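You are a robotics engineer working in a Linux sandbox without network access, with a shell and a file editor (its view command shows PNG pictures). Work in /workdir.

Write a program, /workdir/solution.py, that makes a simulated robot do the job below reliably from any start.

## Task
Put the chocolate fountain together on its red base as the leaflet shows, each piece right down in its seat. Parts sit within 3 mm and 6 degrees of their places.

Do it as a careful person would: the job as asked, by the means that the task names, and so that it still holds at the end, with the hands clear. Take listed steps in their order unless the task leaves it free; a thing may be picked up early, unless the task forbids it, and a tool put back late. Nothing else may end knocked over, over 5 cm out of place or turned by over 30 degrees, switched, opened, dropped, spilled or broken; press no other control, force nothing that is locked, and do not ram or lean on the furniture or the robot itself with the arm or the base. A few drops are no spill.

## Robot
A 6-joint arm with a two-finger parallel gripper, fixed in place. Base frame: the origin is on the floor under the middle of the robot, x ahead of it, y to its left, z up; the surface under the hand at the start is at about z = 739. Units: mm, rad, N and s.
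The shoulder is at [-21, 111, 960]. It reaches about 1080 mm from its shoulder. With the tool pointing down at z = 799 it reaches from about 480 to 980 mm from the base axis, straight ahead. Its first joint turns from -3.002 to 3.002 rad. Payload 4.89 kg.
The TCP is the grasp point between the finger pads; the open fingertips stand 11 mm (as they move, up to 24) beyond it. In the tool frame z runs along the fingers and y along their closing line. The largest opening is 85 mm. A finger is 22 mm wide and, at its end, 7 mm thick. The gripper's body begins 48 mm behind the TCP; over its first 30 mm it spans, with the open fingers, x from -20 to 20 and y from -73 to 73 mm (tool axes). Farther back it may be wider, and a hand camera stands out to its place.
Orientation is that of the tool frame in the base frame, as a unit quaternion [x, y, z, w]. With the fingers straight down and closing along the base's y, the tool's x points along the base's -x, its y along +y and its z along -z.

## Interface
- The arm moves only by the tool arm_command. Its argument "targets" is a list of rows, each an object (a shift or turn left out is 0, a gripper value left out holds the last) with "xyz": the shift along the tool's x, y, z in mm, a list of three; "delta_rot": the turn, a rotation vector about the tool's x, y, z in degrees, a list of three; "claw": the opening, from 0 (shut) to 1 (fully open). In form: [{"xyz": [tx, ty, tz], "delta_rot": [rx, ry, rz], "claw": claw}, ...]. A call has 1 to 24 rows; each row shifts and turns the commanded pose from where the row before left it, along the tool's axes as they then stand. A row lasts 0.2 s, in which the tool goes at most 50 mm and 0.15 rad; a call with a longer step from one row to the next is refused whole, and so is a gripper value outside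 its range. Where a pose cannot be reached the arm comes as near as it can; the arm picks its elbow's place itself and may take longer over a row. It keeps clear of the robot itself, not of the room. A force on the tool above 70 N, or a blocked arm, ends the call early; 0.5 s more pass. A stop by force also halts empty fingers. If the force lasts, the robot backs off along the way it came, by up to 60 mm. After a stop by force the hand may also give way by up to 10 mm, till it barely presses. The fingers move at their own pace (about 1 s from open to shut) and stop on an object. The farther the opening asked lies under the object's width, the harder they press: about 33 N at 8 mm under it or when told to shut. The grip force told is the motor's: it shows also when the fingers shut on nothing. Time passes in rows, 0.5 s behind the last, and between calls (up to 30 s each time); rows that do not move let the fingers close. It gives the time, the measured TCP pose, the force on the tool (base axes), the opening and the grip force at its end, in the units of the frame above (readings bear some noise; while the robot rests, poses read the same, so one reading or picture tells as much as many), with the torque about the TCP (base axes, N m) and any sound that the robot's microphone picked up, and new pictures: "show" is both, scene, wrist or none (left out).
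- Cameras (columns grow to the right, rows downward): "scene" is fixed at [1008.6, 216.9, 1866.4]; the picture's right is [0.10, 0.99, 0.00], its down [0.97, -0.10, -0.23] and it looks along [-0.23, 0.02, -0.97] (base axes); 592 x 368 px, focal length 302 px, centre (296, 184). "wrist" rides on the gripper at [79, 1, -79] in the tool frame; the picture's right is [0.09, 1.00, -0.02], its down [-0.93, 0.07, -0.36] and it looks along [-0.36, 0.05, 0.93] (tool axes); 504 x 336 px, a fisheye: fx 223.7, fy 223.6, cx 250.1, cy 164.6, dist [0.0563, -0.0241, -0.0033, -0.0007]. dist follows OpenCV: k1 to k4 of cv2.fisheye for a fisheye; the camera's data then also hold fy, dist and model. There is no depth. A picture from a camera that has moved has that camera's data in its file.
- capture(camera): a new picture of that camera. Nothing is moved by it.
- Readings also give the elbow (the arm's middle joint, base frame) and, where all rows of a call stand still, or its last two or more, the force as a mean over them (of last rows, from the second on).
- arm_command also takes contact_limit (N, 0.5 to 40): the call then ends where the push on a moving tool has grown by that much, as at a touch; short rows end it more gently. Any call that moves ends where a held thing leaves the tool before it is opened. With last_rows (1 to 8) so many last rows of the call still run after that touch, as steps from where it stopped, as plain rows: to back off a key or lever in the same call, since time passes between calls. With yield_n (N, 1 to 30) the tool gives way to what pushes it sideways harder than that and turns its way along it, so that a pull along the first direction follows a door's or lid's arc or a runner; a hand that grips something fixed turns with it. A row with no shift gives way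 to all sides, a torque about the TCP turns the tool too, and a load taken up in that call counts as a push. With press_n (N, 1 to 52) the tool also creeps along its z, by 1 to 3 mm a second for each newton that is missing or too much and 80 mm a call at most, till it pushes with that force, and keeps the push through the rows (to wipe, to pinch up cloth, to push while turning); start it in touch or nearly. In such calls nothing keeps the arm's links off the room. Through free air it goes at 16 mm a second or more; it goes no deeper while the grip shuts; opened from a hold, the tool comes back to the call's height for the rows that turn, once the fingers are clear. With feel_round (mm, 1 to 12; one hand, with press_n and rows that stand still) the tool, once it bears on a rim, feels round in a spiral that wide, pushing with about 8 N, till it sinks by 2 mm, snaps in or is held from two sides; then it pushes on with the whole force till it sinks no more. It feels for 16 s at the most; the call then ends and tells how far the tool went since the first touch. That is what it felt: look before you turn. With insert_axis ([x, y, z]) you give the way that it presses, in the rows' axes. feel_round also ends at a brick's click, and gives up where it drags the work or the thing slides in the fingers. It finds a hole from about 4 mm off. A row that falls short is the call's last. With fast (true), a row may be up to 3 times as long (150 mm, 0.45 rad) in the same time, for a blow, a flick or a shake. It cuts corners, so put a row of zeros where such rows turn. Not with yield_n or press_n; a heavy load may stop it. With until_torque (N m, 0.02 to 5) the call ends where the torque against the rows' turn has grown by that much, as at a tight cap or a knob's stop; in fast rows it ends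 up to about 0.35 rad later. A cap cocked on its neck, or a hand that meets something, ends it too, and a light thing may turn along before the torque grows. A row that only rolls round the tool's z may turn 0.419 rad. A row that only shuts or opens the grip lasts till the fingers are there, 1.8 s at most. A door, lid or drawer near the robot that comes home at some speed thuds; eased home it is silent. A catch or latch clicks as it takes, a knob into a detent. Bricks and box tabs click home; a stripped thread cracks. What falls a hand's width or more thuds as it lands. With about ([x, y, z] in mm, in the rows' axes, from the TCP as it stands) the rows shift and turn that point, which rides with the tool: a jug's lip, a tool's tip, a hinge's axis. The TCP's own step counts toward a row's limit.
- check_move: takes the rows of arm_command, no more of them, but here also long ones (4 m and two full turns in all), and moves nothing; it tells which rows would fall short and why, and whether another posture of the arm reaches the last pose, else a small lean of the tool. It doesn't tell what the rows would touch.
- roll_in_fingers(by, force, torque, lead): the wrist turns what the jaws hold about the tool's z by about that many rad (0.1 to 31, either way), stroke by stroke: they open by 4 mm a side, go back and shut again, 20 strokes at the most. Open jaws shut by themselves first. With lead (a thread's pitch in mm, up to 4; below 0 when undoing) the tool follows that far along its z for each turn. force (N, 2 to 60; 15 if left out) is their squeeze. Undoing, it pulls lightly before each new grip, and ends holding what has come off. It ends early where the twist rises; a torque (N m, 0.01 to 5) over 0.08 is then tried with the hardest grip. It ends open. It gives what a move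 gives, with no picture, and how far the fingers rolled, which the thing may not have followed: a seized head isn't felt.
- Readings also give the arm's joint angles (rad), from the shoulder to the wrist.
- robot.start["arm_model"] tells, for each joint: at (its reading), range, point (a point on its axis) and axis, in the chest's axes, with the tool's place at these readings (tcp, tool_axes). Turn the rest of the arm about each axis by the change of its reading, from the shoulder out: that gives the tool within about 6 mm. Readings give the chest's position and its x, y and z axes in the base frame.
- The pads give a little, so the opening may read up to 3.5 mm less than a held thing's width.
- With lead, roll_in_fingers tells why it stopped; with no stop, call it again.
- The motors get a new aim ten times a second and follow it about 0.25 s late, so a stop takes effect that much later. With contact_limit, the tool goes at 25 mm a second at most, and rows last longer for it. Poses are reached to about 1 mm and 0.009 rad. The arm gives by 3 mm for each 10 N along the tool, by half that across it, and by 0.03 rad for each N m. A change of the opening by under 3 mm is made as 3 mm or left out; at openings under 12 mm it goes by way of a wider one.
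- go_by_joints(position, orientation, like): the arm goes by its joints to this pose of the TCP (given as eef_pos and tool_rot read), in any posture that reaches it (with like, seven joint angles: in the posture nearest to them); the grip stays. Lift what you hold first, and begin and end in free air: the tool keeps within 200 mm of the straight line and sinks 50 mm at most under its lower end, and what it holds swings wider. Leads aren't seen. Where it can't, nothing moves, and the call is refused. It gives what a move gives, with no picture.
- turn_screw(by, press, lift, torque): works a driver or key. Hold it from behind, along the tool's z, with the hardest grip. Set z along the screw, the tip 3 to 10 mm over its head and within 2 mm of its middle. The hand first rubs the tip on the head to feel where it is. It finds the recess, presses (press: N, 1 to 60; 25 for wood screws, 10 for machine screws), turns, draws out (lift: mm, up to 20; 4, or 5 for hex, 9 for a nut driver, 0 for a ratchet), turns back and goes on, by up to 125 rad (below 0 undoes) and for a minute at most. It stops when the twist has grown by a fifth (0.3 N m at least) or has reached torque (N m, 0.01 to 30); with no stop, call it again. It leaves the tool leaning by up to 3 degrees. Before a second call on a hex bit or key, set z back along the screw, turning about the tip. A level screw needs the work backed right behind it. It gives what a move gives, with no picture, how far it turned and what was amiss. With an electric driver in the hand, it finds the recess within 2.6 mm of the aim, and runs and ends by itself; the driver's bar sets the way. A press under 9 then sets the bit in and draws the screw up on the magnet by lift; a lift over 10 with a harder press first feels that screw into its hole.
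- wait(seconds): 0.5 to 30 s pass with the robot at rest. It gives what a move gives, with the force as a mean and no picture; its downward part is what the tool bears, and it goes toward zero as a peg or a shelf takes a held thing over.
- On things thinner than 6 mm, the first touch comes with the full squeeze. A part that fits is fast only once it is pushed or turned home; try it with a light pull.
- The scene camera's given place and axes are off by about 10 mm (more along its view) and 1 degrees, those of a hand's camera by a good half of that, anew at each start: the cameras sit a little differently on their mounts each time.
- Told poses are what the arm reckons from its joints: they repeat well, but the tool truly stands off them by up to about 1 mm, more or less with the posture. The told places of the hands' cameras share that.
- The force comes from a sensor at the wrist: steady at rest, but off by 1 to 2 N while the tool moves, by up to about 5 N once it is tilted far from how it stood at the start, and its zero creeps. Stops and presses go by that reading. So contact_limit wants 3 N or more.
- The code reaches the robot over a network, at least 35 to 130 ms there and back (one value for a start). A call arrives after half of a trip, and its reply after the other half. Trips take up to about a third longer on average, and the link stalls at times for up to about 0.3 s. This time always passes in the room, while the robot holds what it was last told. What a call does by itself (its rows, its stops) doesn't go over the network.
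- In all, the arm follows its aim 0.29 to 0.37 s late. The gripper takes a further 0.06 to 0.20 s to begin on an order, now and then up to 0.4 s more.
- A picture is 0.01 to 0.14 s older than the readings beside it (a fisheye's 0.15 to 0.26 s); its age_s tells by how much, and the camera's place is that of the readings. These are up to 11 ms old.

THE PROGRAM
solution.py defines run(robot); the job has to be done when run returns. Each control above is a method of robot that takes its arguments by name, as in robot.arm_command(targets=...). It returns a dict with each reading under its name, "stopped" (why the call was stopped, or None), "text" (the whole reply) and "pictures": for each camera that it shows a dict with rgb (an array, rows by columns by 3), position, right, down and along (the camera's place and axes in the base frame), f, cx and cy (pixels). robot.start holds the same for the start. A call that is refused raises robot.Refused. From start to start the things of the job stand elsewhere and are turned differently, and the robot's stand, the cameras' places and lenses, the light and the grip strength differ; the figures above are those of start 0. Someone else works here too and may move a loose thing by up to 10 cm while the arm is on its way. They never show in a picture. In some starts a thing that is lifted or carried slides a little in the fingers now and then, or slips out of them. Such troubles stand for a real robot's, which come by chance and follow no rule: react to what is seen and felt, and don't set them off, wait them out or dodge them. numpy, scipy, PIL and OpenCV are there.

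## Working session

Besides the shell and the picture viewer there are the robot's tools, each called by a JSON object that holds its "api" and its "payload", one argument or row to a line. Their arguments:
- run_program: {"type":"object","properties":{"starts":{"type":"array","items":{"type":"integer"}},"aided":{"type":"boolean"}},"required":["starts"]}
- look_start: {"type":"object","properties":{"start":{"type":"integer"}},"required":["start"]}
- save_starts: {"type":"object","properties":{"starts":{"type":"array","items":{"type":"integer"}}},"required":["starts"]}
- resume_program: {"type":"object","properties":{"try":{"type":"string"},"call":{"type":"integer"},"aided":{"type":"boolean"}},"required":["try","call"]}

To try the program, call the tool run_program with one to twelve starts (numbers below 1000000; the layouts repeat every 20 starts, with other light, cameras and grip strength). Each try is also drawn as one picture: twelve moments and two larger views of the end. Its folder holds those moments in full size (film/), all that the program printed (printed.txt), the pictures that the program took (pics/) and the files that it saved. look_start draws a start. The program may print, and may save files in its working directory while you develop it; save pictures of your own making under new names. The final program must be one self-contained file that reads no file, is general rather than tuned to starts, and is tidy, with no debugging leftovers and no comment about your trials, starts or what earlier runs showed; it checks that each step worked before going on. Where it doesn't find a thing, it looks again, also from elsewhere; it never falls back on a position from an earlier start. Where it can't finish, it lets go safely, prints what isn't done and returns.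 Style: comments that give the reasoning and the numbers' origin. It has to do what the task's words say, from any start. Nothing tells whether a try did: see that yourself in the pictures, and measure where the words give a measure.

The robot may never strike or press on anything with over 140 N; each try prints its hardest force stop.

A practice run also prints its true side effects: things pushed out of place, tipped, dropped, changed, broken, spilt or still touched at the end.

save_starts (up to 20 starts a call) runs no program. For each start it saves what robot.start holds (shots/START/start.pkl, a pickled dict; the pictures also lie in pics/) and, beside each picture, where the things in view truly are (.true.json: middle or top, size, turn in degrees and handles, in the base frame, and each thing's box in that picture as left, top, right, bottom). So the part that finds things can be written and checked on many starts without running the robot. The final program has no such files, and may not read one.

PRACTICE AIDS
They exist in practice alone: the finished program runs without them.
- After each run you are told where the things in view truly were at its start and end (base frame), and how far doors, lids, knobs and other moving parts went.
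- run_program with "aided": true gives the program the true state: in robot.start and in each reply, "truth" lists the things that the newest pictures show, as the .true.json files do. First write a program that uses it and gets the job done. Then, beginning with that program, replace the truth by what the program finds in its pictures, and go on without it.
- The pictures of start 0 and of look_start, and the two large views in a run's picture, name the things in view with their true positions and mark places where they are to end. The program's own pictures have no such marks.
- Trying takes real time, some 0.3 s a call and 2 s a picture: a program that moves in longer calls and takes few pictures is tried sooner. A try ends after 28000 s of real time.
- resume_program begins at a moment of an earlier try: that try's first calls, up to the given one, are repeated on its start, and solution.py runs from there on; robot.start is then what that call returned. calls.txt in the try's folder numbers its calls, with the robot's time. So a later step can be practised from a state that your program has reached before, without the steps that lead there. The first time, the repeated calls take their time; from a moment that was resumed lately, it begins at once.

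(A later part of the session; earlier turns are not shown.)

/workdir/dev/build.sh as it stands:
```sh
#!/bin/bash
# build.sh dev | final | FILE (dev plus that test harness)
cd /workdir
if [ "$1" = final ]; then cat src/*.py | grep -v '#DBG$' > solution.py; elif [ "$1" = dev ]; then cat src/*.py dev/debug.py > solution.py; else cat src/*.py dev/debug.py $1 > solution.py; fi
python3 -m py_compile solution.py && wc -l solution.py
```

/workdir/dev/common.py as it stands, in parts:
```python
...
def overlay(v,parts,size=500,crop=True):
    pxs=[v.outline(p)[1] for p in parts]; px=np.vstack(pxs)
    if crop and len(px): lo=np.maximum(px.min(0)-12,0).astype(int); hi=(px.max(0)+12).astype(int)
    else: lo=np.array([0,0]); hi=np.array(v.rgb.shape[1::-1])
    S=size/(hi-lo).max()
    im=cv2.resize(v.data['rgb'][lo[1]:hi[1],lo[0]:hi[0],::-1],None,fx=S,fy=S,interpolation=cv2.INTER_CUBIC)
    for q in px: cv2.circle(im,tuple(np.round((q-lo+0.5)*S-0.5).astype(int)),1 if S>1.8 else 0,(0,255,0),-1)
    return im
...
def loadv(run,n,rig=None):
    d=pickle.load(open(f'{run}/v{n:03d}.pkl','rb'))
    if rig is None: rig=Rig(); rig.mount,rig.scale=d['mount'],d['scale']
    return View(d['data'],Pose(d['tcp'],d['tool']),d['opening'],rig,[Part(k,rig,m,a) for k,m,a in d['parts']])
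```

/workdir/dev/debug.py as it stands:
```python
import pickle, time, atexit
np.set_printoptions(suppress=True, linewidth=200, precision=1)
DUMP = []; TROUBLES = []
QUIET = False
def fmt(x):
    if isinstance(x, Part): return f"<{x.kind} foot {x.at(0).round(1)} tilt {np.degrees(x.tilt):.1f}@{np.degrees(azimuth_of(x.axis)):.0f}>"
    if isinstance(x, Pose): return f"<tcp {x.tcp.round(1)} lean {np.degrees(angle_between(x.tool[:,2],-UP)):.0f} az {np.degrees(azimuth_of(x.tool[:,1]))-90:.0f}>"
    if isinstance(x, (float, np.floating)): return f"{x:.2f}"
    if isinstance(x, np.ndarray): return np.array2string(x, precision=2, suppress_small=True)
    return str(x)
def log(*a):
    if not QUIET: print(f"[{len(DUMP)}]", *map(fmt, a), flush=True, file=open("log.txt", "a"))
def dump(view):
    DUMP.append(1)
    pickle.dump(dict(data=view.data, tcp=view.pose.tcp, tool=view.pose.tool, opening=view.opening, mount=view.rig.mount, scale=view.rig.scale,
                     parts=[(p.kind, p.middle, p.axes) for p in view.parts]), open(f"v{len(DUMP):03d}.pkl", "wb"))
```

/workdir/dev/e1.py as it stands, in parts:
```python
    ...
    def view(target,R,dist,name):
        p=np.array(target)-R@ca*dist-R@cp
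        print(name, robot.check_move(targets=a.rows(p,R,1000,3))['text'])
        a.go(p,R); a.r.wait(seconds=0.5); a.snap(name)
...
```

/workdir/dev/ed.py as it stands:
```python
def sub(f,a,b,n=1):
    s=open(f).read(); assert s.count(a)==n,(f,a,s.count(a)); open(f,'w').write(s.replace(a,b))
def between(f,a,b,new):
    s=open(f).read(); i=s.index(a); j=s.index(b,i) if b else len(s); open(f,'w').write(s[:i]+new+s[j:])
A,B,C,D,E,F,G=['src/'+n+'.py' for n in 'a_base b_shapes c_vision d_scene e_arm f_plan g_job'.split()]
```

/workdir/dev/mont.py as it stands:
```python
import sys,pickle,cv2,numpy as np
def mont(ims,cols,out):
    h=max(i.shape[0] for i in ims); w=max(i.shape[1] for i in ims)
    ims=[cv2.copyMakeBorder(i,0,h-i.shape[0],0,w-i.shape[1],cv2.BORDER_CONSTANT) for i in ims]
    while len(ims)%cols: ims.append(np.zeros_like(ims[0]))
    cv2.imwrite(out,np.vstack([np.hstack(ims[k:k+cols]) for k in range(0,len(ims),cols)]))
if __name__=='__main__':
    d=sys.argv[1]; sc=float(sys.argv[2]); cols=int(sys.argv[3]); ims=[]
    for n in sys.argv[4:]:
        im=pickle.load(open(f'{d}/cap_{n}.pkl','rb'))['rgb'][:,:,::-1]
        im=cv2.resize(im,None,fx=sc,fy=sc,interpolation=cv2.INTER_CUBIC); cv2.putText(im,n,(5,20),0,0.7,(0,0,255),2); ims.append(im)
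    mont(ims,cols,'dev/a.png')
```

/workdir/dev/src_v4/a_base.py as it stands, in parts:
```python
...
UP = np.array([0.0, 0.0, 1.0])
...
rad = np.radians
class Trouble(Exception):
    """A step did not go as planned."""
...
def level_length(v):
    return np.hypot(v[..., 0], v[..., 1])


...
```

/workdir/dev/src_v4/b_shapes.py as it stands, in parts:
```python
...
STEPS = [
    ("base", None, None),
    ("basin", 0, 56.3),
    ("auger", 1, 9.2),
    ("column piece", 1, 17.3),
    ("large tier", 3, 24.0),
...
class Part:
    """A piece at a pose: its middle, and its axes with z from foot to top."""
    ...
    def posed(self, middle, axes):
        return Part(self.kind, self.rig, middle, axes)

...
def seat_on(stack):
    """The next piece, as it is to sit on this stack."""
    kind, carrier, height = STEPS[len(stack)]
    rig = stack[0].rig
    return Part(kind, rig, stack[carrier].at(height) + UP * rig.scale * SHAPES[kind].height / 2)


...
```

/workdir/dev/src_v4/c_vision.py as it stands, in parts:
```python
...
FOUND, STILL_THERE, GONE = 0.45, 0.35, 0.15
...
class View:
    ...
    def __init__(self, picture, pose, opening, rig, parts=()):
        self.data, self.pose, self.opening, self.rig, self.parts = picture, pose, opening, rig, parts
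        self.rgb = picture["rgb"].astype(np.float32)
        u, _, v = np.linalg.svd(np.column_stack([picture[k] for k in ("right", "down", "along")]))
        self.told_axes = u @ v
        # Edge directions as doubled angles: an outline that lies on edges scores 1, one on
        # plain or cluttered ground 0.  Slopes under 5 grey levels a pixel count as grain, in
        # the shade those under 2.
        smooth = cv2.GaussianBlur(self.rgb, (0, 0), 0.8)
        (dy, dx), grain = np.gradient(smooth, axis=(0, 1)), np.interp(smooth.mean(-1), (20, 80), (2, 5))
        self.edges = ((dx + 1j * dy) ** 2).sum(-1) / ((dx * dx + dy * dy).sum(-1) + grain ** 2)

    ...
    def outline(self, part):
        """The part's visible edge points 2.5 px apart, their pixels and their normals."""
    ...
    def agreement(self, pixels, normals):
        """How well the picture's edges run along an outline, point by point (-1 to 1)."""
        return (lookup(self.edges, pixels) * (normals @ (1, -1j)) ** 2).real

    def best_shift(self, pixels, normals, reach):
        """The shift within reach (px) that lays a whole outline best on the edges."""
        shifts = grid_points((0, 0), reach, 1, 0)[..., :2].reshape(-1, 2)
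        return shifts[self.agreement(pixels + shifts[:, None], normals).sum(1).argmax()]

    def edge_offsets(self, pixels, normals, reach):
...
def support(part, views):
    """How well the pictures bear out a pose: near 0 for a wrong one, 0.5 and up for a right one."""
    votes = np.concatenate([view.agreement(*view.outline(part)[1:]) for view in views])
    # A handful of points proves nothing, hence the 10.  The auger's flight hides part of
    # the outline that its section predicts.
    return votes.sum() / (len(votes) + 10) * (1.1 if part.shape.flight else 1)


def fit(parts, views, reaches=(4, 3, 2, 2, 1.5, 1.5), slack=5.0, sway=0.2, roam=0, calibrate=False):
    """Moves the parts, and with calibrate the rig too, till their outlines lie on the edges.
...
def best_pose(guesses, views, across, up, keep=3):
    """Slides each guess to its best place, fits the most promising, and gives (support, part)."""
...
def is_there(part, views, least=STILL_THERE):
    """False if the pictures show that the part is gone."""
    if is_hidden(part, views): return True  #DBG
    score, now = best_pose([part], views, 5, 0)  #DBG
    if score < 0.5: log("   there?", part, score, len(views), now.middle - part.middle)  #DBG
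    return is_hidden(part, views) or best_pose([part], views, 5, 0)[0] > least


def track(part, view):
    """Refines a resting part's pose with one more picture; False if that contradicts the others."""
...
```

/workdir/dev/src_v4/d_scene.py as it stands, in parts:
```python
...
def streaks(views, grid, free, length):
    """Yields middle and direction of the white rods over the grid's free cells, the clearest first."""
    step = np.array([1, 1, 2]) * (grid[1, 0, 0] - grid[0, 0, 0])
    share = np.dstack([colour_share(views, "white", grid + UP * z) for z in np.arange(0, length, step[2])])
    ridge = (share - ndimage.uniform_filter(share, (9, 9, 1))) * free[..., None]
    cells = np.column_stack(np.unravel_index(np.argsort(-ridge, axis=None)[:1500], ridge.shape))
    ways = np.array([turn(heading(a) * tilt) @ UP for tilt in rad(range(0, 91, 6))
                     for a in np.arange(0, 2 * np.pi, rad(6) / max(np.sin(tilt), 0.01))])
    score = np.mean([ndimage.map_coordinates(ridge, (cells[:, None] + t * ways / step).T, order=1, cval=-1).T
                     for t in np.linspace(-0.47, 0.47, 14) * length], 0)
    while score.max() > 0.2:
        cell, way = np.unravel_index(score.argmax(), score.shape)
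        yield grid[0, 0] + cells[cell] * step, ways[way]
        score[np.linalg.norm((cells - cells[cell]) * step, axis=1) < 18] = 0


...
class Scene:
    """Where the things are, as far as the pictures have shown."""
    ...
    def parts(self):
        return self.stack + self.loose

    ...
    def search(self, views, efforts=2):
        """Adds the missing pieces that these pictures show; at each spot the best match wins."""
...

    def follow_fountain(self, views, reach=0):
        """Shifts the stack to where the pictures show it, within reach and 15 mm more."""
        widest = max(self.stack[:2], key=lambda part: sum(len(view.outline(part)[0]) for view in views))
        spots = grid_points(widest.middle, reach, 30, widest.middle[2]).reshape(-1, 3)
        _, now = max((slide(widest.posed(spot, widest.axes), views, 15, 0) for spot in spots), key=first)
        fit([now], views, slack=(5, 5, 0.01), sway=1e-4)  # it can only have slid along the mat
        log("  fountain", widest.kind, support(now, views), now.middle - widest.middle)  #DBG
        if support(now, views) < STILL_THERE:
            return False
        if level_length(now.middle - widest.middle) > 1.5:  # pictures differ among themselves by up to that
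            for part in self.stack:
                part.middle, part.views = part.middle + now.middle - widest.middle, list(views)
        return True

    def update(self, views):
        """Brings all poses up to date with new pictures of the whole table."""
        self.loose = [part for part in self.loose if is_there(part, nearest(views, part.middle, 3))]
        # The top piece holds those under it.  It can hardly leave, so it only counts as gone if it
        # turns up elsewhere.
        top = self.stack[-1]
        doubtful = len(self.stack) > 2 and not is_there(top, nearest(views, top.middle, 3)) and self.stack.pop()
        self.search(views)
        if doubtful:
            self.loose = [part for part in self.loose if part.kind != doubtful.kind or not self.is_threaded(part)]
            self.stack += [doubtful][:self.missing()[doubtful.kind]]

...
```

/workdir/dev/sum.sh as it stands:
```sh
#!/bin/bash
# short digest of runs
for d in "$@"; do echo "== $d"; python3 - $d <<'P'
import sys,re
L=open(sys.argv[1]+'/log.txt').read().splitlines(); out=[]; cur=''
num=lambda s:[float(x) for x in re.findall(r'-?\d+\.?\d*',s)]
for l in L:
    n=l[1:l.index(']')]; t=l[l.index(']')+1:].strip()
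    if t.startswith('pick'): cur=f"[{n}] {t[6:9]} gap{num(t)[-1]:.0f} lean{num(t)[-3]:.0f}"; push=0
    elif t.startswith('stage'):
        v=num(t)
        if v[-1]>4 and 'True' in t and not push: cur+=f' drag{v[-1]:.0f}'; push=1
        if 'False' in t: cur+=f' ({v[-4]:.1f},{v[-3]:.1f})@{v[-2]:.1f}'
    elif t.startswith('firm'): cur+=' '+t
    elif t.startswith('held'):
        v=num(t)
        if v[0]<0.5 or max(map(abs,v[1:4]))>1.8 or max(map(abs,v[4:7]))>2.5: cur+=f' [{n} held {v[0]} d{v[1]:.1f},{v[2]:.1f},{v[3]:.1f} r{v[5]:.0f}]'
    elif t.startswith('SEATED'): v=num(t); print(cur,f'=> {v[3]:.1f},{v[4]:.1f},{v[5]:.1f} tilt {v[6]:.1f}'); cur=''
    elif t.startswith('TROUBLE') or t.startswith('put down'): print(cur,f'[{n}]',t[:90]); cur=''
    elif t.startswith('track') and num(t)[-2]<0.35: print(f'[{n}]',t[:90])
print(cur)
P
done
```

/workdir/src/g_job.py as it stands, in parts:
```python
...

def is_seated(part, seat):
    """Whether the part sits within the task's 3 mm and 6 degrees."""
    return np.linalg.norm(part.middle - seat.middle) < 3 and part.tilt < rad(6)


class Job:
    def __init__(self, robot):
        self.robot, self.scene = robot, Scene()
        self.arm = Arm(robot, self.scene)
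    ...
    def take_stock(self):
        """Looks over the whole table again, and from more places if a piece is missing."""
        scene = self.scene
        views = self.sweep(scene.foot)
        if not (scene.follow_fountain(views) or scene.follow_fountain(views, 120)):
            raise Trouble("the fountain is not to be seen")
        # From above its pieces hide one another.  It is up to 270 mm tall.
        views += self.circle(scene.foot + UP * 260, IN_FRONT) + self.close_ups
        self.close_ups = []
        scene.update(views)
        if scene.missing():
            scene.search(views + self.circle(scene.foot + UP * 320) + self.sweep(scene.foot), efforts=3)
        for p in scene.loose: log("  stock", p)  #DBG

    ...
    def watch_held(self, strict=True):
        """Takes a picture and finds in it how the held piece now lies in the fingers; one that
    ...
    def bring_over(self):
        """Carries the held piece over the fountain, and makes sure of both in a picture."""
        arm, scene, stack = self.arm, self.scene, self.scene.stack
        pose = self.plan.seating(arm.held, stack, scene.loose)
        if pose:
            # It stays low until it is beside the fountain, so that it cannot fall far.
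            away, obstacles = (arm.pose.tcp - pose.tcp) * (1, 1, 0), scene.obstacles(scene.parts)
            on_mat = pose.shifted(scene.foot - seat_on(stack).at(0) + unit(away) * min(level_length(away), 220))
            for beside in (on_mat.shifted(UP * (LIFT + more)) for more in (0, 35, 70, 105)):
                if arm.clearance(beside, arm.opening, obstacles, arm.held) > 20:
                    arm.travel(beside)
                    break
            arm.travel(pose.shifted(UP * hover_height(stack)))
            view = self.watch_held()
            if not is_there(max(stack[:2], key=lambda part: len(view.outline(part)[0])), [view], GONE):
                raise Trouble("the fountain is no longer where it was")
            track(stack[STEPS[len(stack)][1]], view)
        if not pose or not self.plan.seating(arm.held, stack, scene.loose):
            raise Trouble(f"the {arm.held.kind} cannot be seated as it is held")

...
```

```bash
cd /workdir && grep -v cand runs/017_start40/log.txt | sed -n 12,36p | cut -c1-200; sed -n 55,85p runs/022_start80/calls.txt; grep -n "sound" runs/02[012]*/log.txt | cut -c1-150 | head -20
```

```text
[12]    there? <small tier foot [619.8 239.6 750.5] tilt 0.5@-11> 0.44 1 [0.44 0.37 0.17]
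[12] pick <basin foot [ 681.9 -114.3  750.7] tilt 0.8@93> <tcp [ 676.9 -112.9  784.1] lean 25 az -10> gap 29.85
[13]   seen <basin foot [ 681.8 -113.9  751.2] tilt 0.4@83> 0.65
[14]   seen <basin foot [ 681.7 -113.8  751.3] tilt 0.2@84> 0.74
[15]   seen <basin foot [ 681.8 -113.8  751.3] tilt 0.2@49> 0.85
[16]   held 0.78 d [0.14 0.61 0.11] rot [ 0.03  0.02 -0.01] <basin foot [ 681.8 -113.3  751.2] tilt 0.2@22> w 37.20 F [-1.34, 0.19, 1.43]
[17]   held 0.77 d [ 0.34  0.04 -0.13] rot [ 0.19 -0.   -0.09] <basin foot [ 682.  -112.5  820.8] tilt 0.4@61> w 37.20 F [-1.37, 0.09, -1.0]
[18]   held 0.72 d [2.04 0.29 3.96] rot [-0.4  -0.38  0.18] <basin foot [769.5 208.3 902.8] tilt 1.0@-139> w 36.70 F [-0.81, 0.17, -0.78]
[18]    there? <base foot [769.2 208.7 750.8] tilt 0.4@19> 0.46 1 [0.35 0.23 0.94]
[18]    there? <base foot [769.2 208.7 750.8] tilt 0.4@19> 0.46 1 [0.35 0.23 0.94]
[18]  stage 31 nudge [0. 0. 0.] 25 arrived True off [ 0.25  0.41 30.57] push 0.00
[19]   held 0.78 d [-0.18 -0.45  0.07] rot [ 0.08  0.08 -0.04] <basin foot [770.2 208.9 837.4] tilt 0.4@-6> w 36.70 F [-1.03, 0.17, -0.67]
[19]  stage 14 nudge [0. 0. 0.] 25 arrived True off [ 0.1  -0.84 14.1 ] push -0.20
[20]   held 0.76 d [ 0.07  0.15 -0.25] rot [ 0.06 -0.06 -0.03] <basin foot [769.6 208.2 821. ] tilt 0.0@-116> w 36.70 F [-1.01, 0.53, -0.81]
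[20]   stopped: row 16: the force on the tool changed b <tcp [764.6 207.2 844.6] lean 25 az 15> short [ 0.71  0.26 -4.9 ] F [-1.0, 0.4, -0.8]
[20]  stage -5 nudge [0. 0. 0.] 6 arrived False off [-0.7  -0.24 -0.1 ] push -0.10
[21]   held 0.76 d [-0.32 -0.16 -1.79] rot [ 0.55 -0.46 -0.26] <basin foot [768.6 208.4 808.9] tilt 0.8@144> w 37.20 F [-1.1, 0.3, -0.74]
[23]   released <basin foot [768.6 208.4 808.9] tilt 0.8@144> -> 0.76 <basin foot [768.3 208.4 807.3] tilt 0.2@17>
[23] SEATED? basin [-1.41 -0.5   0.6 ] [-1.34 -0.48  0.6 ] 0.23 t 125.40
[24] pick <auger foot [600.6 176.9 750.2] tilt 0.1@9> <tcp [592.8 176.5 874.1] lean 42 az 3> gap 38.47
[25]   seen <auger foot [600.6 177.  750.2] tilt 0.2@43> 0.79
[26]   seen <auger foot [600.6 177.1 750.1] tilt 0.1@37> 0.79
[27]   seen <auger foot [600.6 177.2 750.2] tilt 0.1@58> 0.75
[28]   held 0.75 d [ 0.03 -0.05 -0.01] rot [ 0.14 -0.02 -0.13] <auger foot [600.4 177.6 750.4] tilt 0.4@66> w 17.50 F [-1.83, 0.01, 3.48]
[29]   held 0.79 d [-0.11  0.1   0.05] rot [ 0.01 -0.07 -0.01] <auger foot [601.6 177.6 820.3] tilt 0.4@131> w 17.50 F [-1.84, 0.73, 0.45]
55 97.1 s capture
56 101.6 s arm_command
57 105.6 s arm_command
58 106.7 s wait
59 106.8 s capture
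60 111.8 s arm_command
61 112.9 s wait
62 113.0 s capture
63 114.9 s arm_command
64 116.0 s wait
65 116.1 s capture
66 120.1 s arm_command
67 121.2 s wait
68 121.3 s capture
69 123.1 s arm_command
70 124.4 s arm_command
71 126.2 s arm_command
72 127.3 s wait
73 127.5 s capture
74 128.5 s arm_command
75 129.5 s arm_command
76 131.9 s arm_command
77 135.7 s arm_command
78 136.8 s wait
79 136.9 s capture
80 139.9 s arm_command
81 141.0 s wait
82 141.1 s capture
83 144.0 s arm_command
84 145.1 s wait
85 145.2 s capture
```

```bash
cd /workdir && cat dev/ov.py dev/common.py; python3 dev/ov.py runs/022_start80 none 500 3 19 20 21 22 23 24
```

```text
# ov.py RUN kind size cols n n n ... : overlay of the stored part of that kind (last one), or 'all' / 'none'
exec(open('dev/common.py').read())
run,kind,size,cols=sys.argv[1:5]; ims=[]
for n in map(int,sys.argv[5:]):
    v=loadv(run,n)
    if kind=='none': im=cv2.resize(v.data['rgb'][:,:,::-1],None,fx=int(size)/504,fy=int(size)/504,interpolation=cv2.INTER_CUBIC)
    else: im=overlay(v,v.parts if kind=='all' else [p for p in v.parts if p.kind.startswith(kind)][-1:],int(size),kind!='all')
    cv2.putText(im,str(n),(5,20),0,0.7,(0,0,255),2); ims.append(im)
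mont(ims,int(cols),'dev/a.png')
import sys,pickle,glob,json,time,os; sys.path.insert(0,'dev')
os.environ['OMP_NUM_THREADS']='1'; os.environ['OPENBLAS_NUM_THREADS']='1'
for f in sorted(glob.glob('src/[a-y]*.py')): exec(compile(open(f).read(),f,'exec'))
from mont import mont
np.set_printoptions(suppress=True,linewidth=200,precision=2)
short={'fountain motor base':'base','fountain basin':'basin','fountain auger':'auger','column piece':'column piece','large fountain tier':'large tier','medium fountain tier':'medium tier','small fountain tier':'small tier','fountain crown':'crown'}
def load(f,rig):
    d=pickle.load(open(f,'rb'))
    return View(d,Pose(np.array(d['eef']),Rotation.from_quat(d['rot']).as_matrix()),d['width'],rig)
def overlay(v,parts,size=500,crop=True):
    pxs=[v.outline(p)[1] for p in parts]; px=np.vstack(pxs)
    if crop and len(px): lo=np.maximum(px.min(0)-12,0).astype(int); hi=(px.max(0)+12).astype(int)
    else: lo=np.array([0,0]); hi=np.array(v.rgb.shape[1::-1])
    S=size/(hi-lo).max()
    im=cv2.resize(v.data['rgb'][lo[1]:hi[1],lo[0]:hi[0],::-1],None,fx=S,fy=S,interpolation=cv2.INTER_CUBIC)
    for q in px: cv2.circle(im,tuple(np.round((q-lo+0.5)*S-0.5).astype(int)),1 if S>1.8 else 0,(0,255,0),-1)
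    return im
exec(open('dev/debug.py').read())
np.set_printoptions(suppress=True,linewidth=200,precision=2)
def loadv(run,n,rig=None):
    d=pickle.load(open(f'{run}/v{n:03d}.pkl','rb'))
    if rig is None: rig=Rig(); rig.mount,rig.scale=d['mount'],d['scale']
    return View(d['data'],Pose(d['tcp'],d['tool']),d['opening'],rig,[Part(k,rig,m,a) for k,m,a in d['parts']])
```

View /workdir/dev/a.png

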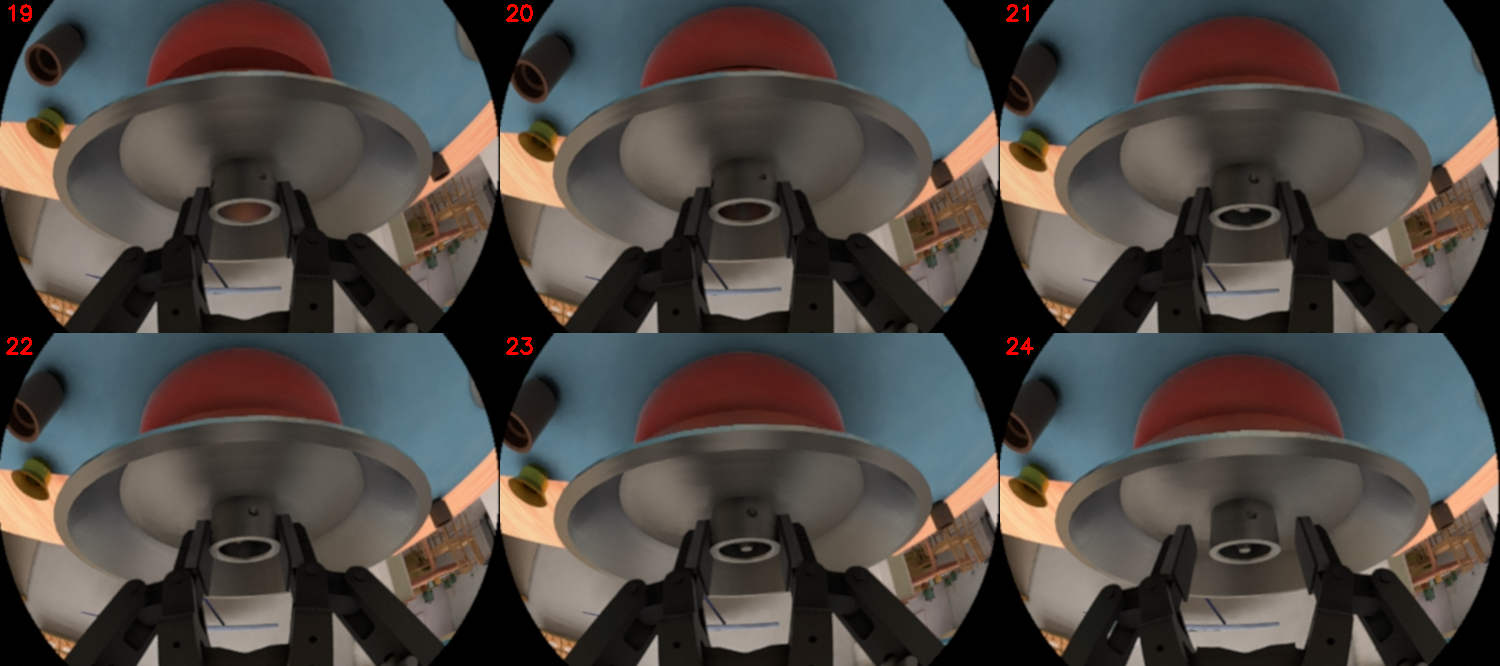

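```bash
cd /workdir && cat > dev/t_axis.py <<'E'
import sys,re,glob,numpy as np
np.set_printoptions(suppress=True,precision=2,linewidth=200)
foot=lambda s:[np.array([float(x) for x in m.split()]) for m in re.findall(r'foot \[([^\]]*)\]',s)]
R=[]
for d in sorted(glob.glob('runs/02[02]_*')+glob.glob('runs/017_*')):
    L=open(d+'/log.txt').read().splitlines(); basin=None; step=1; off=None; prev=None
    for i,l in enumerate(L):
        if 'stage -5' in l: off=np.array([float(x) for x in re.search(r'off \[([^\]]*)\]',l)[1].split()]); hl=i
        if 'released' in l: held,rel=foot(l)
        if 'SEATED' in l and not (i+1<len(L) and 'TROUBLE' in L[i+1]):
            v=np.array([float(x) for x in re.search(r'\[([^\]]*)\] \[',l[l.index('SEATED'):])[1].split()])
            seat=rel-v
            if step==1: basin=rel; base=seat
            R.append((step,*(held-seat),*(held-basin)[:2],*(held-base)[:2],*(rel-held),*((held-prev)[:2] if prev is not None else (0,0))))
            prev=held
            step+=1
R=np.array(R)
print('step | held-seat xyz | held-basin xy | held-base xy | rel-held xyz | held-prevheld')
for s in range(1,10):
    r=R[R[:,0]==s][:,1:]; print(s,len(r),'mean',r.mean(0)); print('      sd ',r.std(0)); print('      max',np.abs(r).max(0))
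E
python3 dev/t_axis.py; /usr/bin/time -v python3 dev/t_det.py runs/022_start71 2>&1 | egrep "Maximum res|min"
```

```text
step | held-seat xyz | held-basin xy | held-base xy | rel-held xyz | held-prevheld
1 27 mean [-0.17  0.15  0.55  0.09  0.04 -0.17  0.15 -0.09 -0.04 -0.01  0.    0.  ]
      sd  [0.57 0.41 0.45 0.16 0.1  0.57 0.41 0.16 0.1  0.33 0.   0.  ]
      max [2.09 1.19 2.2  0.7  0.3  2.09 1.19 0.7  0.3  1.6  0.   0.  ]
2 26 mean [-0.59 -0.08  0.07 -0.33 -0.07 -0.62  0.01  0.01 -0.12  0.09 -0.42 -0.12]
      sd  [0.68 0.45 0.69 0.7  0.35 0.76 0.45 0.7  0.22 0.88 0.69 0.36]
      max [2.7  1.32 2.45 2.7  0.8  2.44 1.29 1.5  0.8  2.6  2.8  0.7 ]
3 25 mean [-0.36 -0.08 -0.43 -0.3  -0.08 -0.6  -0.01  0.26  0.18 -0.12  0.05 -0.02]
      sd  [0.65 0.32 0.2  0.65 0.31 0.91 0.52 0.91 0.5  0.2  0.98 0.44]
      max [2.   0.92 0.77 2.   0.9  2.37 1.39 2.   1.9  0.5  2.9  0.9 ]
4 24 mean [ 0.02 -0.03  0.81  0.28  0.02 -0.03  0.08 -0.22 -0.12 -0.18  0.65  0.1 ]
      sd  [0.42 0.36 0.31 1.   0.42 1.21 0.65 0.55 0.25 0.27 1.09 0.37]
      max [0.92 1.03 1.59 2.8  0.9  3.04 1.69 1.7  0.8  1.3  3.2  0.9 ]
5 24 mean [-0.23 -0.03 -0.15 -0.18 -0.09 -0.49 -0.03 -0.38 -0.03 -0.02 -0.46 -0.12]
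      sd  [0.51 0.2  0.34 0.97 0.46 1.05 0.67 0.56 0.27 0.51 0.96 0.39]
      max [1.46 0.56 1.35 2.2  1.2  2.44 1.39 1.6  0.8  2.1  3.4  1.3 ]
6 24 mean [-0.11  0.01  0.51 -0.32 -0.07 -0.64 -0.01  0.03 -0.07 -0.08 -0.15  0.02]
      sd  [0.41 0.2  0.27 0.76 0.45 0.98 0.7  0.3  0.14 0.12 0.84 0.38]
      max [1.05 0.35 1.11 1.8  0.9  2.82 2.29 1.1  0.3  0.4  1.8  0.9 ]
7 21 mean [-0.29  0.11  0.07 -0.65 -0.08 -1.   -0.02  0.07 -0.05 -0.12 -0.35 -0.  ]
      sd  [0.48 0.27 0.16 0.82 0.59 1.02 0.74 0.56 0.28 0.27 0.67 0.32]
      max [1.41 0.72 0.43 2.   1.2  3.11 1.99 1.3  0.5  1.1  2.   0.7 ]
8 20 mean [-0.17 -0.07  0.94 -0.52 -0.23 -0.89 -0.18 -0.01 -0.05 -0.07  0.17 -0.09]
      sd  [0.38 0.18 0.31 0.92 0.46 1.06 0.66 0.3  0.12 0.16 0.62 0.31]
      max [0.98 0.51 1.74 1.9  0.9  3.02 2.19 0.6  0.2  0.4  1.   0.6 ]
9 20 mean [-0.29  0.17 -0.11 -0.63 -0.06 -1.   -0.01  0.01 -0.16 -0.09 -0.11  0.17]
      sd  [0.47 0.37 0.23 0.97 0.54 1.18 0.76 0.45 0.19 0.15 0.5  0.39]
      max [1.16 1.02 0.51 2.3  1.3  3.61 2.09 1.1  0.4  0.4  1.4  1.2 ]
```

```bash
cd /workdir && cat > dev/t_71.py <<'E'
exec(open('dev/common.py').read())
QUIET=True
d='runs/022_start71'
v66=loadv(d,66); rig=v66.rig
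V=[loadv(d,n,rig) for n in (58,59)]+[v66]
col=[p for p in v66.parts if p.kind=='column piece'][0]
print(fmt(col),[round(support(col,[v]),2) for v in V],[len(v.outline(col)[0]) for v in V])
s,now=best_pose([col],V,4,4); print(fmt(now),s,[round(support(now,[v]),2) for v in V])
c2=col.posed(col.middle,col.axes); fit([c2],V); print(fmt(c2),support(c2,V),[round(support(c2,[v]),2) for v in V])
for sl,sw in ((1,0.02),(0.5,0.01),(0.3,0.005)):
    c3=col.posed(col.middle,col.axes); fit([c3],V,(2,1.5,1.5),slack=sl,sway=sw); print(fmt(c3),support(c3,V),[round(support(c3,[v]),2) for v in V])
c4=Part('column piece',rig,np.array([869.2,-63,827.3])+UP*rig.scale*20.45);print(support(c4,V),[round(support(c4,[v]),2) for v in V]); fit([c4],V,(2,1.5,1.5),slack=.5,sway=.01); print(fmt(c4),support(c4,V),[round(support(c4,[v]),2) for v in V])
mont([overlay(v,[p],480) for p in (now,c4) for v in V],3,'dev/a.png')
E
python3 dev/t_71.py; cat > /tmp/mem.py <<'E'
import resource,sys
sys.argv=['', 'runs/022_start71']
exec(open('dev/t_det.py').read())
print(resource.getrusage(resource.RUSAGE_SELF).ru_maxrss/1e3)
E
python3 /tmp/mem.py
```

```text
<column piece foot [870.7 -62.8 826.4] tilt 0.8@-54> [np.float64(0.59), np.float64(0.62), np.float64(0.4)] [108, 105, 95]
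<column piece foot [872.9 -62.8 825.9] tilt 1.3@-134> 0.5999715334101307 [np.float64(0.64), np.float64(0.65), np.float64(0.39)]
<column piece foot [871.5 -62.8 826.2] tilt 0.9@-78> 0.5858910379050591 [np.float64(0.61), np.float64(0.63), np.float64(0.4)]
<column piece foot [871.1 -62.8 826.3] tilt 0.9@-62> 0.5817195328685042 [np.float64(0.59), np.float64(0.63), np.float64(0.41)]
<column piece foot [871.  -62.8 826.3] tilt 0.9@-58> 0.5810804269871305 [np.float64(0.59), np.float64(0.63), np.float64(0.41)]
<column piece foot [870.9 -62.8 826.3] tilt 0.9@-56> 0.581997265725604 [np.float64(0.6), np.float64(0.63), np.float64(0.41)]
0.6494988313634695 [np.float64(0.72), np.float64(0.66), np.float64(0.44)]
<column piece foot [868.9 -62.9 826.8] tilt 0.7@-26> 0.6170656101739458 [np.float64(0.64), np.float64(0.67), np.float64(0.44)]
71 22 24 10 min 0.65 err 7.3 leaf [0. 0. 0.] 1408 wrong: col:0.81 col:0.54 cro:0.52 sma:0.48
258.444
```

View /workdir/dev/a.png

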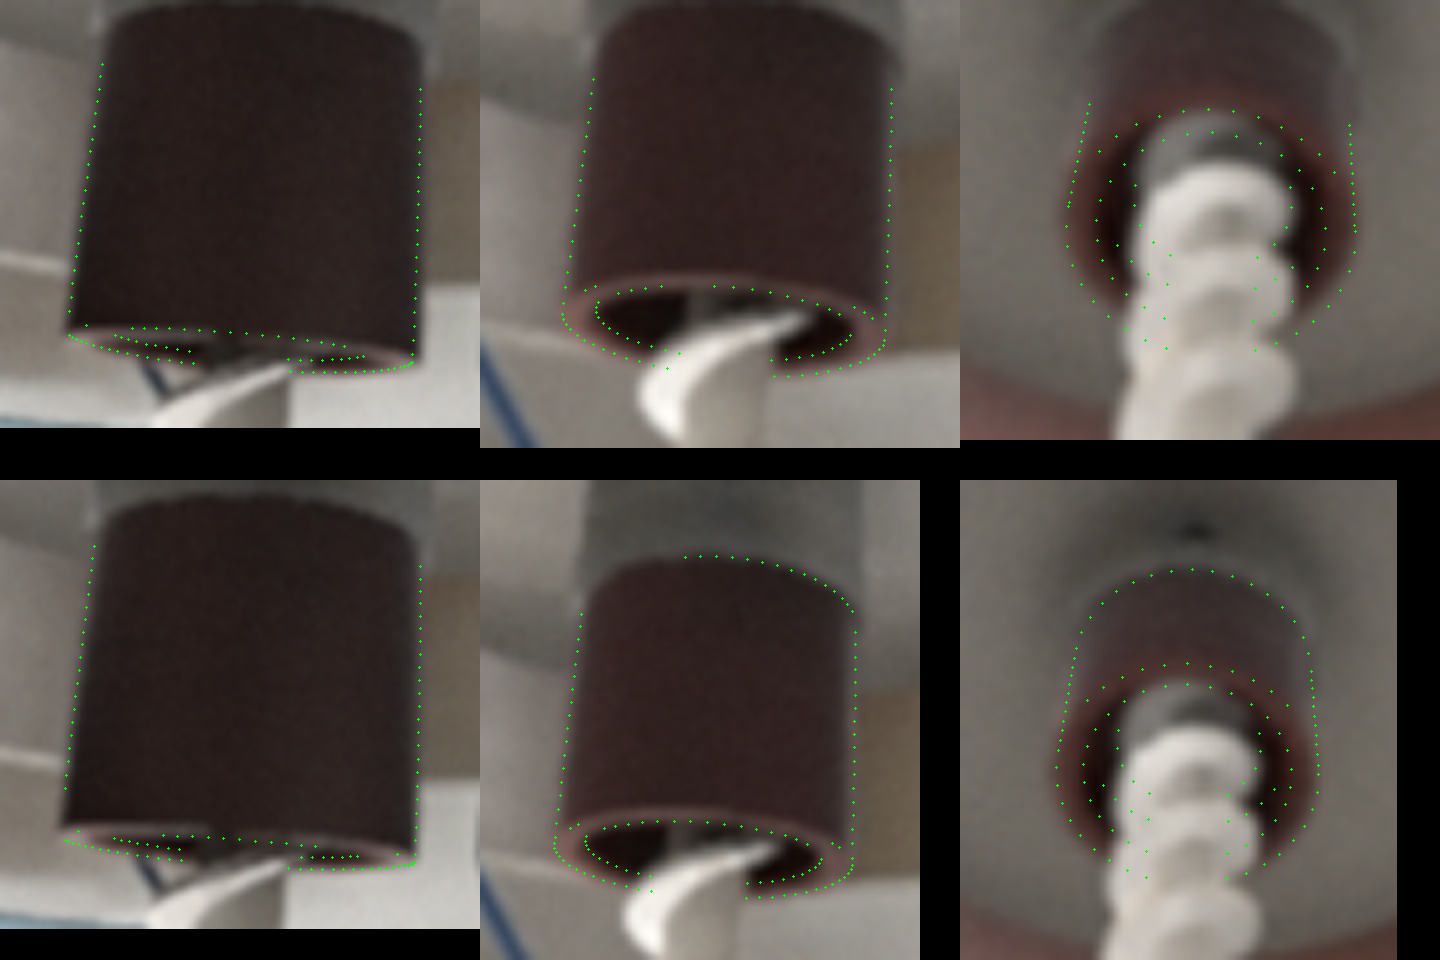

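```bash
cd /workdir && cat > dev/t_hover.py <<'E'
exec(open('dev/common.py').read())
import re
out={}
for d in sys.argv[1:]:
    L=open(d+'/log.txt').read().splitlines()
    for i,l in enumerate(L):
        if ' stage ' in l and ('seen' in L[i-1]):
            n=int(l[1:l.index(']')]); v=loadv(d,n); sc=Scene(); sc.rig=v.rig
            held=v.parts[-1]; sc.stack=v.parts[:1 if held.kind=='basin' else 2]
            R=[]; log=lambda *a:R.append(a)
            sc.follow_fountain([v]); _,k,s,dv=R[0]
            out.setdefault(held.kind,[]).append((s,*dv[:2],len(v.outline(sc.stack[k=='basin'])[0])))
for k,r in out.items():
    r=np.array(r); print(k,len(r),'min',r.min(0),'mean',r.mean(0),'max',r.max(0))
E
python3 dev/t_hover.py runs/022_*
```

```text
basin 12 min [ 0.33 -1.18 -0.67 34.  ] mean [  0.53   0.12  -0.12 130.17] max [  0.65   0.8    0.56 166.  ]
auger 12 min [  0.59  -0.03  -0.71 181.  ] mean [  0.65   0.45  -0.18 265.75] max [  0.69   0.83   0.27 438.  ]
column piece 32 min [ 0.45 -0.75 -0.77 49.  ] mean [  0.69   0.38  -0.2  140.91] max [  0.84   1.22   0.34 306.  ]
large tier 12 min [  0.53  -0.18  -0.64 134.  ] mean [  0.67   0.31  -0.25 180.25] max [  0.72   0.92   0.36 263.  ]
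medium tier 11 min [ 0.72 -0.3  -0.7  99.  ] mean [  0.8    0.22  -0.27 126.18] max [  0.82   0.92   0.45 158.  ]
small tier 8 min [ 0.73 -0.2  -0.65 44.  ] mean [ 0.78  0.42 -0.19 63.12] max [ 0.83  1.1   0.32 85.  ]
crown 8 min [ 0.5  -0.04 -0.55 20.  ] mean [ 0.67  0.5  -0.24 39.62] max [ 0.8   1.07  0.34 64.  ]
```

```bash
cd /workdir && python3 - <<'E'
exec(open('dev/ed.py').read())
sub(C,"""        (dy, dx), grain = np.gradient(smooth, axis=(0, 1)), np.interp(smooth.mean(-1), (20, 80), (2, 5))
""","""        (dy, dx), grain = np.gradient(smooth, axis=(0, 1)), np.clip(1 + smooth.mean(-1) / 20, 2, 5)
""")
sub(C,"""        return shifts[self.agreement(pixels + shifts[:, None], normals).sum(1).argmax()]
""","""        return max(shifts, key=lambda shift: self.agreement(pixels + shift, normals).sum())
""") if False else None
sub(D,"""    score = np.mean([ndimage.map_coordinates(ridge, (cells[:, None] + t * ways / step).T, order=1, cval=-1).T
                     for t in np.linspace(-0.47, 0.47, 14) * length], 0)
""","""    score = sum(ndimage.map_coordinates(ridge, (cells[:, None] + t * ways / step).T, order=1, cval=-1).T
                for t in np.linspace(-0.47, 0.47, 14) * length) / 14
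""")
sub(G,"""def is_seated(part, seat):
    \"\"\"Whether the part sits within the task's 3 mm and 6 degrees.\"\"\"
    return np.linalg.norm(part.middle - seat.middle) < 3 and part.tilt < rad(6)
""","""def is_seated(part, seat):
    \"\"\"Whether the part sits within the task's 3 mm and 6 degrees.

    Sideways the test is looser: if a piece is that far down, its socket has centred it.
    \"\"\"
    off = part.middle - seat.middle
    return abs(off[2]) < 3 and level_length(off) < 6 and part.tilt < rad(6)
""")
sub(G,"""        scene = self.scene
        if part:
            scene.follow_fountain(part.views)  # a push may have shifted it
        seat = seat_on(scene.stack)
""","""        scene = self.scene
        seat = seat_on(scene.stack)
""")
sub(G,"""            view = self.watch_held()
            if not is_there(max(stack[:2], key=lambda part: len(view.outline(part)[0])), [view], GONE):
                raise Trouble("the fountain is no longer where it was")
            track(stack[STEPS[len(stack)][1]], view)
""","""            scene.check_seat(self.watch_held())
""")
sub(D,"""    def follow_fountain(self, views, reach=0):
        \"\"\"Shifts the stack to where the pictures show it, within reach and 15 mm more.\"\"\"
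        widest = max(self.stack[:2], key=lambda part: sum(len(view.outline(part)[0]) for view in views))
""","""    def landmark(self, views):
        \"\"\"The base or the basin on it, whichever the pictures show more of.\"\"\"
        return max(self.stack[:2], key=lambda part: sum(len(view.outline(part)[0]) for view in views))

    def follow_fountain(self, views, reach=0):
        \"\"\"Shifts the stack to where the pictures show it, within reach and 15 mm more; False if they don't.\"\"\"
        widest = self.landmark(views)
""")
sub(D,"""    def update(self, views):
""","""    def check_seat(self, view):
        \"\"\"Refines the place of the next seat with a picture from above it.\"\"\"
        if not self.follow_fountain([view]) and not is_there(self.landmark([view]), [view], GONE):
            raise Trouble("the fountain is no longer where it was")
        step = STEPS[len(self.stack)][1]
        carrier = self.stack[step]
        track(carrier, view)
        if step > 2:  # a picture tells depth less well than a socket does, with its 1 mm of play
            seat, play = seat_on(self.stack[:step]).middle, (1, 1, np.inf)
            carrier.middle = np.clip(carrier.middle, seat - play, seat + play)

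    def update(self, views):
""")
E
grep -n "widest" src/*.py; dev/build.sh dev; dev/sum.sh runs/022_start7[2-8] runs/022_start8[48] runs/022_start90 | cut -c1-230
```

```text
src/d_scene.py:191:        widest = self.landmark(views)
src/d_scene.py:192:        spots = grid_points(widest.middle, reach, 30, widest.middle[2]).reshape(-1, 3)
src/d_scene.py:193:        _, now = max((slide(widest.posed(spot, widest.axes), views, 15, 0) for spot in spots), key=first)
src/d_scene.py:195:        log("  fountain", widest.kind, support(now, views), now.middle - widest.middle)  #DBG
src/d_scene.py:198:        if level_length(now.middle - widest.middle) > 1.5:  # pictures differ among themselves by up to that
src/d_scene.py:200:                part.middle, part.views = part.middle + now.middle - widest.middle, list(views)
1605 solution.py
== runs/022_start72
[12] bas gap34 lean25 [18 held 0.77 d1.4,-0.1,5.0 r0] (0.2,-0.0)@0.0 => 0.1,-0.1,0.6 tilt 0.1
[24] aug gap50 lean42 (-0.2,-0.5)@0.5 => -0.8,-0.7,0.5 tilt 0.1
[38] col gap17 lean42 drag9 (-0.1,0.2)@-0.5 => -0.2,0.4,-0.7 tilt 1.3
[52] lar gap60 lean42 [58 held 0.77 d1.0,-0.1,2.8 r0] (-0.4,-0.4)@0.9 => -0.1,-0.6,0.7 tilt 0.2
[66] col gap22 lean34 drag17 (-0.0,0.0)@-0.6 => -0.2,-0.4,-0.4 tilt 0.8
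[80] med gap42 lean42 [85] TROUBLE the medium tier slipped out of the fingers
[94] med gap31 lean34 (0.5,-0.2)@0.4 => 0.1,-0.1,0.5 tilt 0.4
[108] col gap35 lean42 drag9 (0.0,0.4)@-0.0 => 0.3,0.1,-0.1 tilt 1.3
[122] sma gap42 lean42 (-0.4,-0.3)@0.2 => -0.2,-0.4,0.7 tilt 0.2
[136] cro gap60 lean40 (-0.9,0.8)@0.1 => -0.6,0.7,-0.1 tilt 0.4

== runs/022_start73
[12] bas gap36 lean25 (-0.1,-0.3)@0.3 => 0.1,-0.2,0.3 tilt 0.1
[24] aug gap31 lean42 (0.8,0.6)@-0.9 => -0.8,0.6,0.6 tilt 0.1
[36] col gap41 lean37 drag13 (0.4,-0.1)@-0.1 => 1.6,-0.0,-0.6 tilt 0.5
[50] lar gap49 lean42 (-0.4,-0.0)@1.0 => -0.6,-0.1,0.8 tilt 0.2
[64] col gap31 lean42 drag9 [74 held 0.47 d0.1,-0.0,0.1 r-0] (-0.1,0.1)@-0.5 => 0.5,0.1,-0.4 tilt 1.4
[78] med gap50 lean42 [87 held 0.67 d2.9,-0.3,5.0 r-4] (-0.1,0.6)@0.5 => -0.1,0.4,0.2 tilt 0.6
[92] col gap23 lean38
== runs/022_start74
[12] bas gap29 lean25 (0.3,0.4)@-0.1 => 0.2,0.4,-0.1 tilt 0.1
[24] aug gap25 lean13 (0.2,0.1)@-0.5 => -1.0,0.0,0.2 tilt 0.5
[36] col gap32 lean43 drag14 (-0.0,0.1)@-0.1 => 0.2,0.9,-0.5 tilt 0.6
[50] lar gap60 lean42 (-0.0,-0.3)@0.4 => 0.2,0.0,0.3 tilt 0.3
[64] col gap39 lean42 drag14 (-0.1,-0.2)@0.1 => -0.6,-0.1,0.1 tilt 0.6
[78] med gap32 lean42 (0.0,-0.1)@0.2 => 0.3,-0.2,-0.1 tilt 0.3
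[92] col gap35 lean43 drag16 (0.0,0.1)@0.2 => -0.2,-0.1,0.2 tilt 0.7
[106] sma gap19 lean42 (0.9,-0.5)@0.5 => 0.8,-0.3,0.3 tilt 0.6
[120] cro gap35 lean40 (0.7,0.1)@0.1 => 0.1,0.3,-0.0 tilt 1.2

== runs/022_start75
[12] bas gap37 lean26 (0.5,0.2)@0.6 => 0.3,0.5,0.6 tilt 0.1
[24] aug gap36 lean42 [29 held 0.57 d-9.8,-0.7,-6.0 r-4] drag6 [33 held 0.61 d-0.8,0.4,-6.3 r2] => 1.4,0.9,-0.2 tilt 2.3
[36] col gap35 lean45 drag10 (0.2,-0.2)@-0.1 => -0.6,-0.7,-0.3 tilt 1.3
[50] lar gap46 lean42 (-0.3,0.5)@0.7 => 0.1,0.3,0.6 tilt 0.2
[64] col gap26 lean33 drag12 [73 held 0.69 d-0.8,-0.3,3.5 r3] (-0.1,-0.3)@-1.4 => -0.1,0.2,0.8 tilt 0.8
[78] med gap45 lean42 [82] TROUBLE the medium tier slipped out of the fingers
[91] med gap60 lean42 (-0.1,-0.1)@0.8 => -0.5,-0.0,0.6 tilt 0.9
[105] col gap33 lean39 drag15 (-0.2,-0.0)@-0.2 => -1.2,-0.3,0.2 tilt 1.3
[119] sma gap45 lean41 (-0.0,-0.0)@0.6 => -0.3,-0.0,1.2 tilt 0.5
[133] cro gap50 lean40 [138 held 0.7 d2.6,0.6,2.4 r0] (0.2,0.4)@-0.3 => 0.5,0.4,-0.3 tilt 0.3

== runs/022_start76
[12] bas gap33 lean25 (-0.1,-0.2)@0.1 => -0.2,-0.1,0.5 tilt 0.2
[24] aug gap58 lean42 (-0.5,0.0)@-0.6 => -0.2,-0.2,-0.8 tilt 0.2
[36] col gap54 lean42 drag17 (0.0,-0.0)@-0.3 => 0.6,-0.0,-0.4 tilt 1.0
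[50] lar gap43 lean42 (0.3,0.2)@0.5 => 0.3,0.1,0.5 tilt 0.2
[64] col gap32 lean34 drag16 (-0.0,-0.1)@-0.6 => -1.2,-0.1,-0.2 tilt 0.9
[78] med gap38 lean42 (-0.6,-0.3)@1.0 => -0.7,0.0,0.4 tilt 0.2
[92] col gap32 lean42 drag12 (0.2,-0.3)@-0.2 => -0.0,-0.0,-0.1 tilt 0.8
[106] sma gap34 lean43 (-0.5,0.3)@0.9 => -0.1,0.0,0.9 tilt 0.8
[118] cro gap60 lean40 (0.3,-0.1)@-0.1 => -0.2,0.1,-0.0 tilt 0.4

== runs/022_start77
[12] bas gap36 lean26 (0.0,-0.0)@0.6 => -0.2,0.1,0.7 tilt 0.0
[24] aug gap60 lean42 (-0.3,0.3)@-0.1 => -1.7,-0.4,0.6 tilt 0.2
[36] col gap34 lean42 drag15 (0.5,-0.3)@-0.6 => 0.6,-0.0,-0.9 tilt 1.7
[50] lar gap56 lean42 (0.8,0.1)@0.9 => 0.7,-0.2,0.8 tilt 0.2
[64] col gap51 lean42 drag13 (0.4,0.0)@-0.2 => -0.7,-0.2,-0.1 tilt 1.1
[78] med gap3 lean42 [82 held 0.75 d-2.7,0.9,-1.4 r-1] [83] put down <tcp [746.4 438.2 802.3] lean 49 az 60> <medium tier foot [755.6 454.4 757.2] til
[87] med gap30 lean42 (0.4,0.1)@0.3 => 0.2,-0.1,0.3 tilt 0.4
[101] col gap51 lean43 drag19 (-0.1,0.1)@-0.0 => -0.0,0.2,-0.2 tilt 1.3
[115] sma gap24 lean41 (-0.3,0.1)@0.8 => -0.3,0.1,0.8 tilt 0.2
[129] cro gap60 lean39 (-0.5,-0.4)@-0.3 => -0.2,-0.3,-0.3 tilt 0.6

== runs/022_start78
[12] bas gap34 lean26 (-0.3,0.3)@0.2 => -0.4,-0.1,0.5 tilt 0.2
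[24] aug gap46 lean42 (-0.8,0.0)@-0.2 => -1.5,-0.3,0.7 tilt 0.4
[36] col gap33 lean39 drag10 (0.0,0.4)@-0.6 => -1.4,-0.6,-0.5 tilt 2.1
[50] lar gap54 lean42 (0.5,0.3)@1.0 => 0.5,-0.1,0.5 tilt 0.2
[64] col gap29 lean32 drag13 (0.7,1.1)@-0.8 [75 held 0.78 d1.5,-0.6,-1.9 r1] => -0.6,0.2,0.1 tilt 1.9
[78] med gap44 lean42 (-0.2,-0.1)@0.4 => -0.1,-0.2,0.3 tilt 0.3
[92] col gap37 lean43
== runs/022_start84
[12] bas gap36 lean26 (0.6,0.4)@0.2 => 0.2,0.4,0.1 tilt 0.0
[24] col gap52 lean2 [29] put down <tcp [774.1 173.2 782.6] lean 0 az -0> <column piece foot [750.  173.8 770.9] til
[33] aug gap33 lean42 (-0.4,-0.1)@-0.2 => -1.0,0.2,-0.7 tilt 0.9
[45] col gap40 lean29 drag17 (-0.4,-0.2)@-0.5 => 0.4,-0.6,-0.4 tilt 0.4
[59] lar gap60 lean42 (-0.4,0.4)@0.9 => -1.7,0.9,-0.0 tilt 0.3
[73] col gap41 lean42 drag15 (0.2,-0.1)@-0.2 => -0.4,0.0,-0.1 tilt 0.9
[87] med gap34 lean32 (0.3,0.1)@0.8 => 0.2,-0.0,0.6 tilt 0.3
[101] col gap36 lean40
== runs/022_start88
[12] bas gap31 lean25 [16] TROUBLE the basin slipped out of the fingers
[25] bas gap30 lean25 (0.1,-0.1)@0.6 => 0.2,-0.1,0.5 tilt 0.1
[37] col gap24 lean35 [42] put down <tcp [578.8 279.3 778.5] lean 36 az -120> <column piece foot [586.1 291.9 763.6] 
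[46] aug gap40 lean42 (-0.7,0.0)@-0.7 => -1.0,-0.0,-1.2 tilt 0.7
[58] col gap20 lean49 drag11 [68 held 0.66 d-1.4,0.2,0.1 r-3] (0.1,0.3)@-0.5 [69 held 0.68 d1.6,-0.4,-0.7 r3] => -0.6,-0.1,-0.5 tilt 1.6
[72] lar gap43 lean42 (0.1,-0.5)@0.7 => 0.2,-0.4,0.7 tilt 0.1
[86] col gap21 lean42 drag20 (-0.6,0.1)@-1.7 => 0.5,0.1,-0.6 tilt 1.4
[100] med gap31 lean43 (-0.5,0.1)@0.5 => -0.7,-0.2,0.5 tilt 0.2
[114] col gap42 lean41 drag14 (0.1,0.1)@0.1 => 0.7,0.4,-0.3 tilt 1.4
[128] sma gap34 lean42 (-0.0,0.3)@0.9 => -0.2,-0.1,1.2 tilt 1.0
[142] cro gap49 lean41 (-0.1,0.2)@-0.6 => -0.5,0.1,-0.2 tilt 1.5

== runs/022_start90
[12] bas gap36 lean25 (-0.3,0.7)@0.5 => -0.3,0.6,0.8 tilt 0.1
[24] aug gap33 lean42 (0.9,-0.4)@-0.2 => -0.8,-0.3,0.4 tilt 0.2
[36] col gap33 lean42 drag9 (0.1,-0.1)@-0.6 => -0.2,-0.3,-0.6 tilt 1.3
[50] lar gap52 lean42 (0.7,-0.1)@-0.0 => 0.3,-0.1,0.3 tilt 0.4
[64] col gap28 lean42 drag10 (-0.2,-0.1)@0.0 => -0.6,-0.3,0.0 tilt 0.5
[78] med gap29 lean42 (-0.6,0.1)@0.4 => -0.6,-0.4,0.1 tilt 0.8
[92] col gap36 lean40 drag19 (-0.3,-0.0)@-0.6 => 0.3,0.3,-0.1 tilt 0.8
[106] sma gap34 lean42 (-0.8,0.1)@0.8 => -0.6,-0.0,1.0 tilt 0.7
[120] cro gap59 lean40 (-0.3,-0.0)@-0.1 => -0.5,-0.3,-0.1 tilt 0.2
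```

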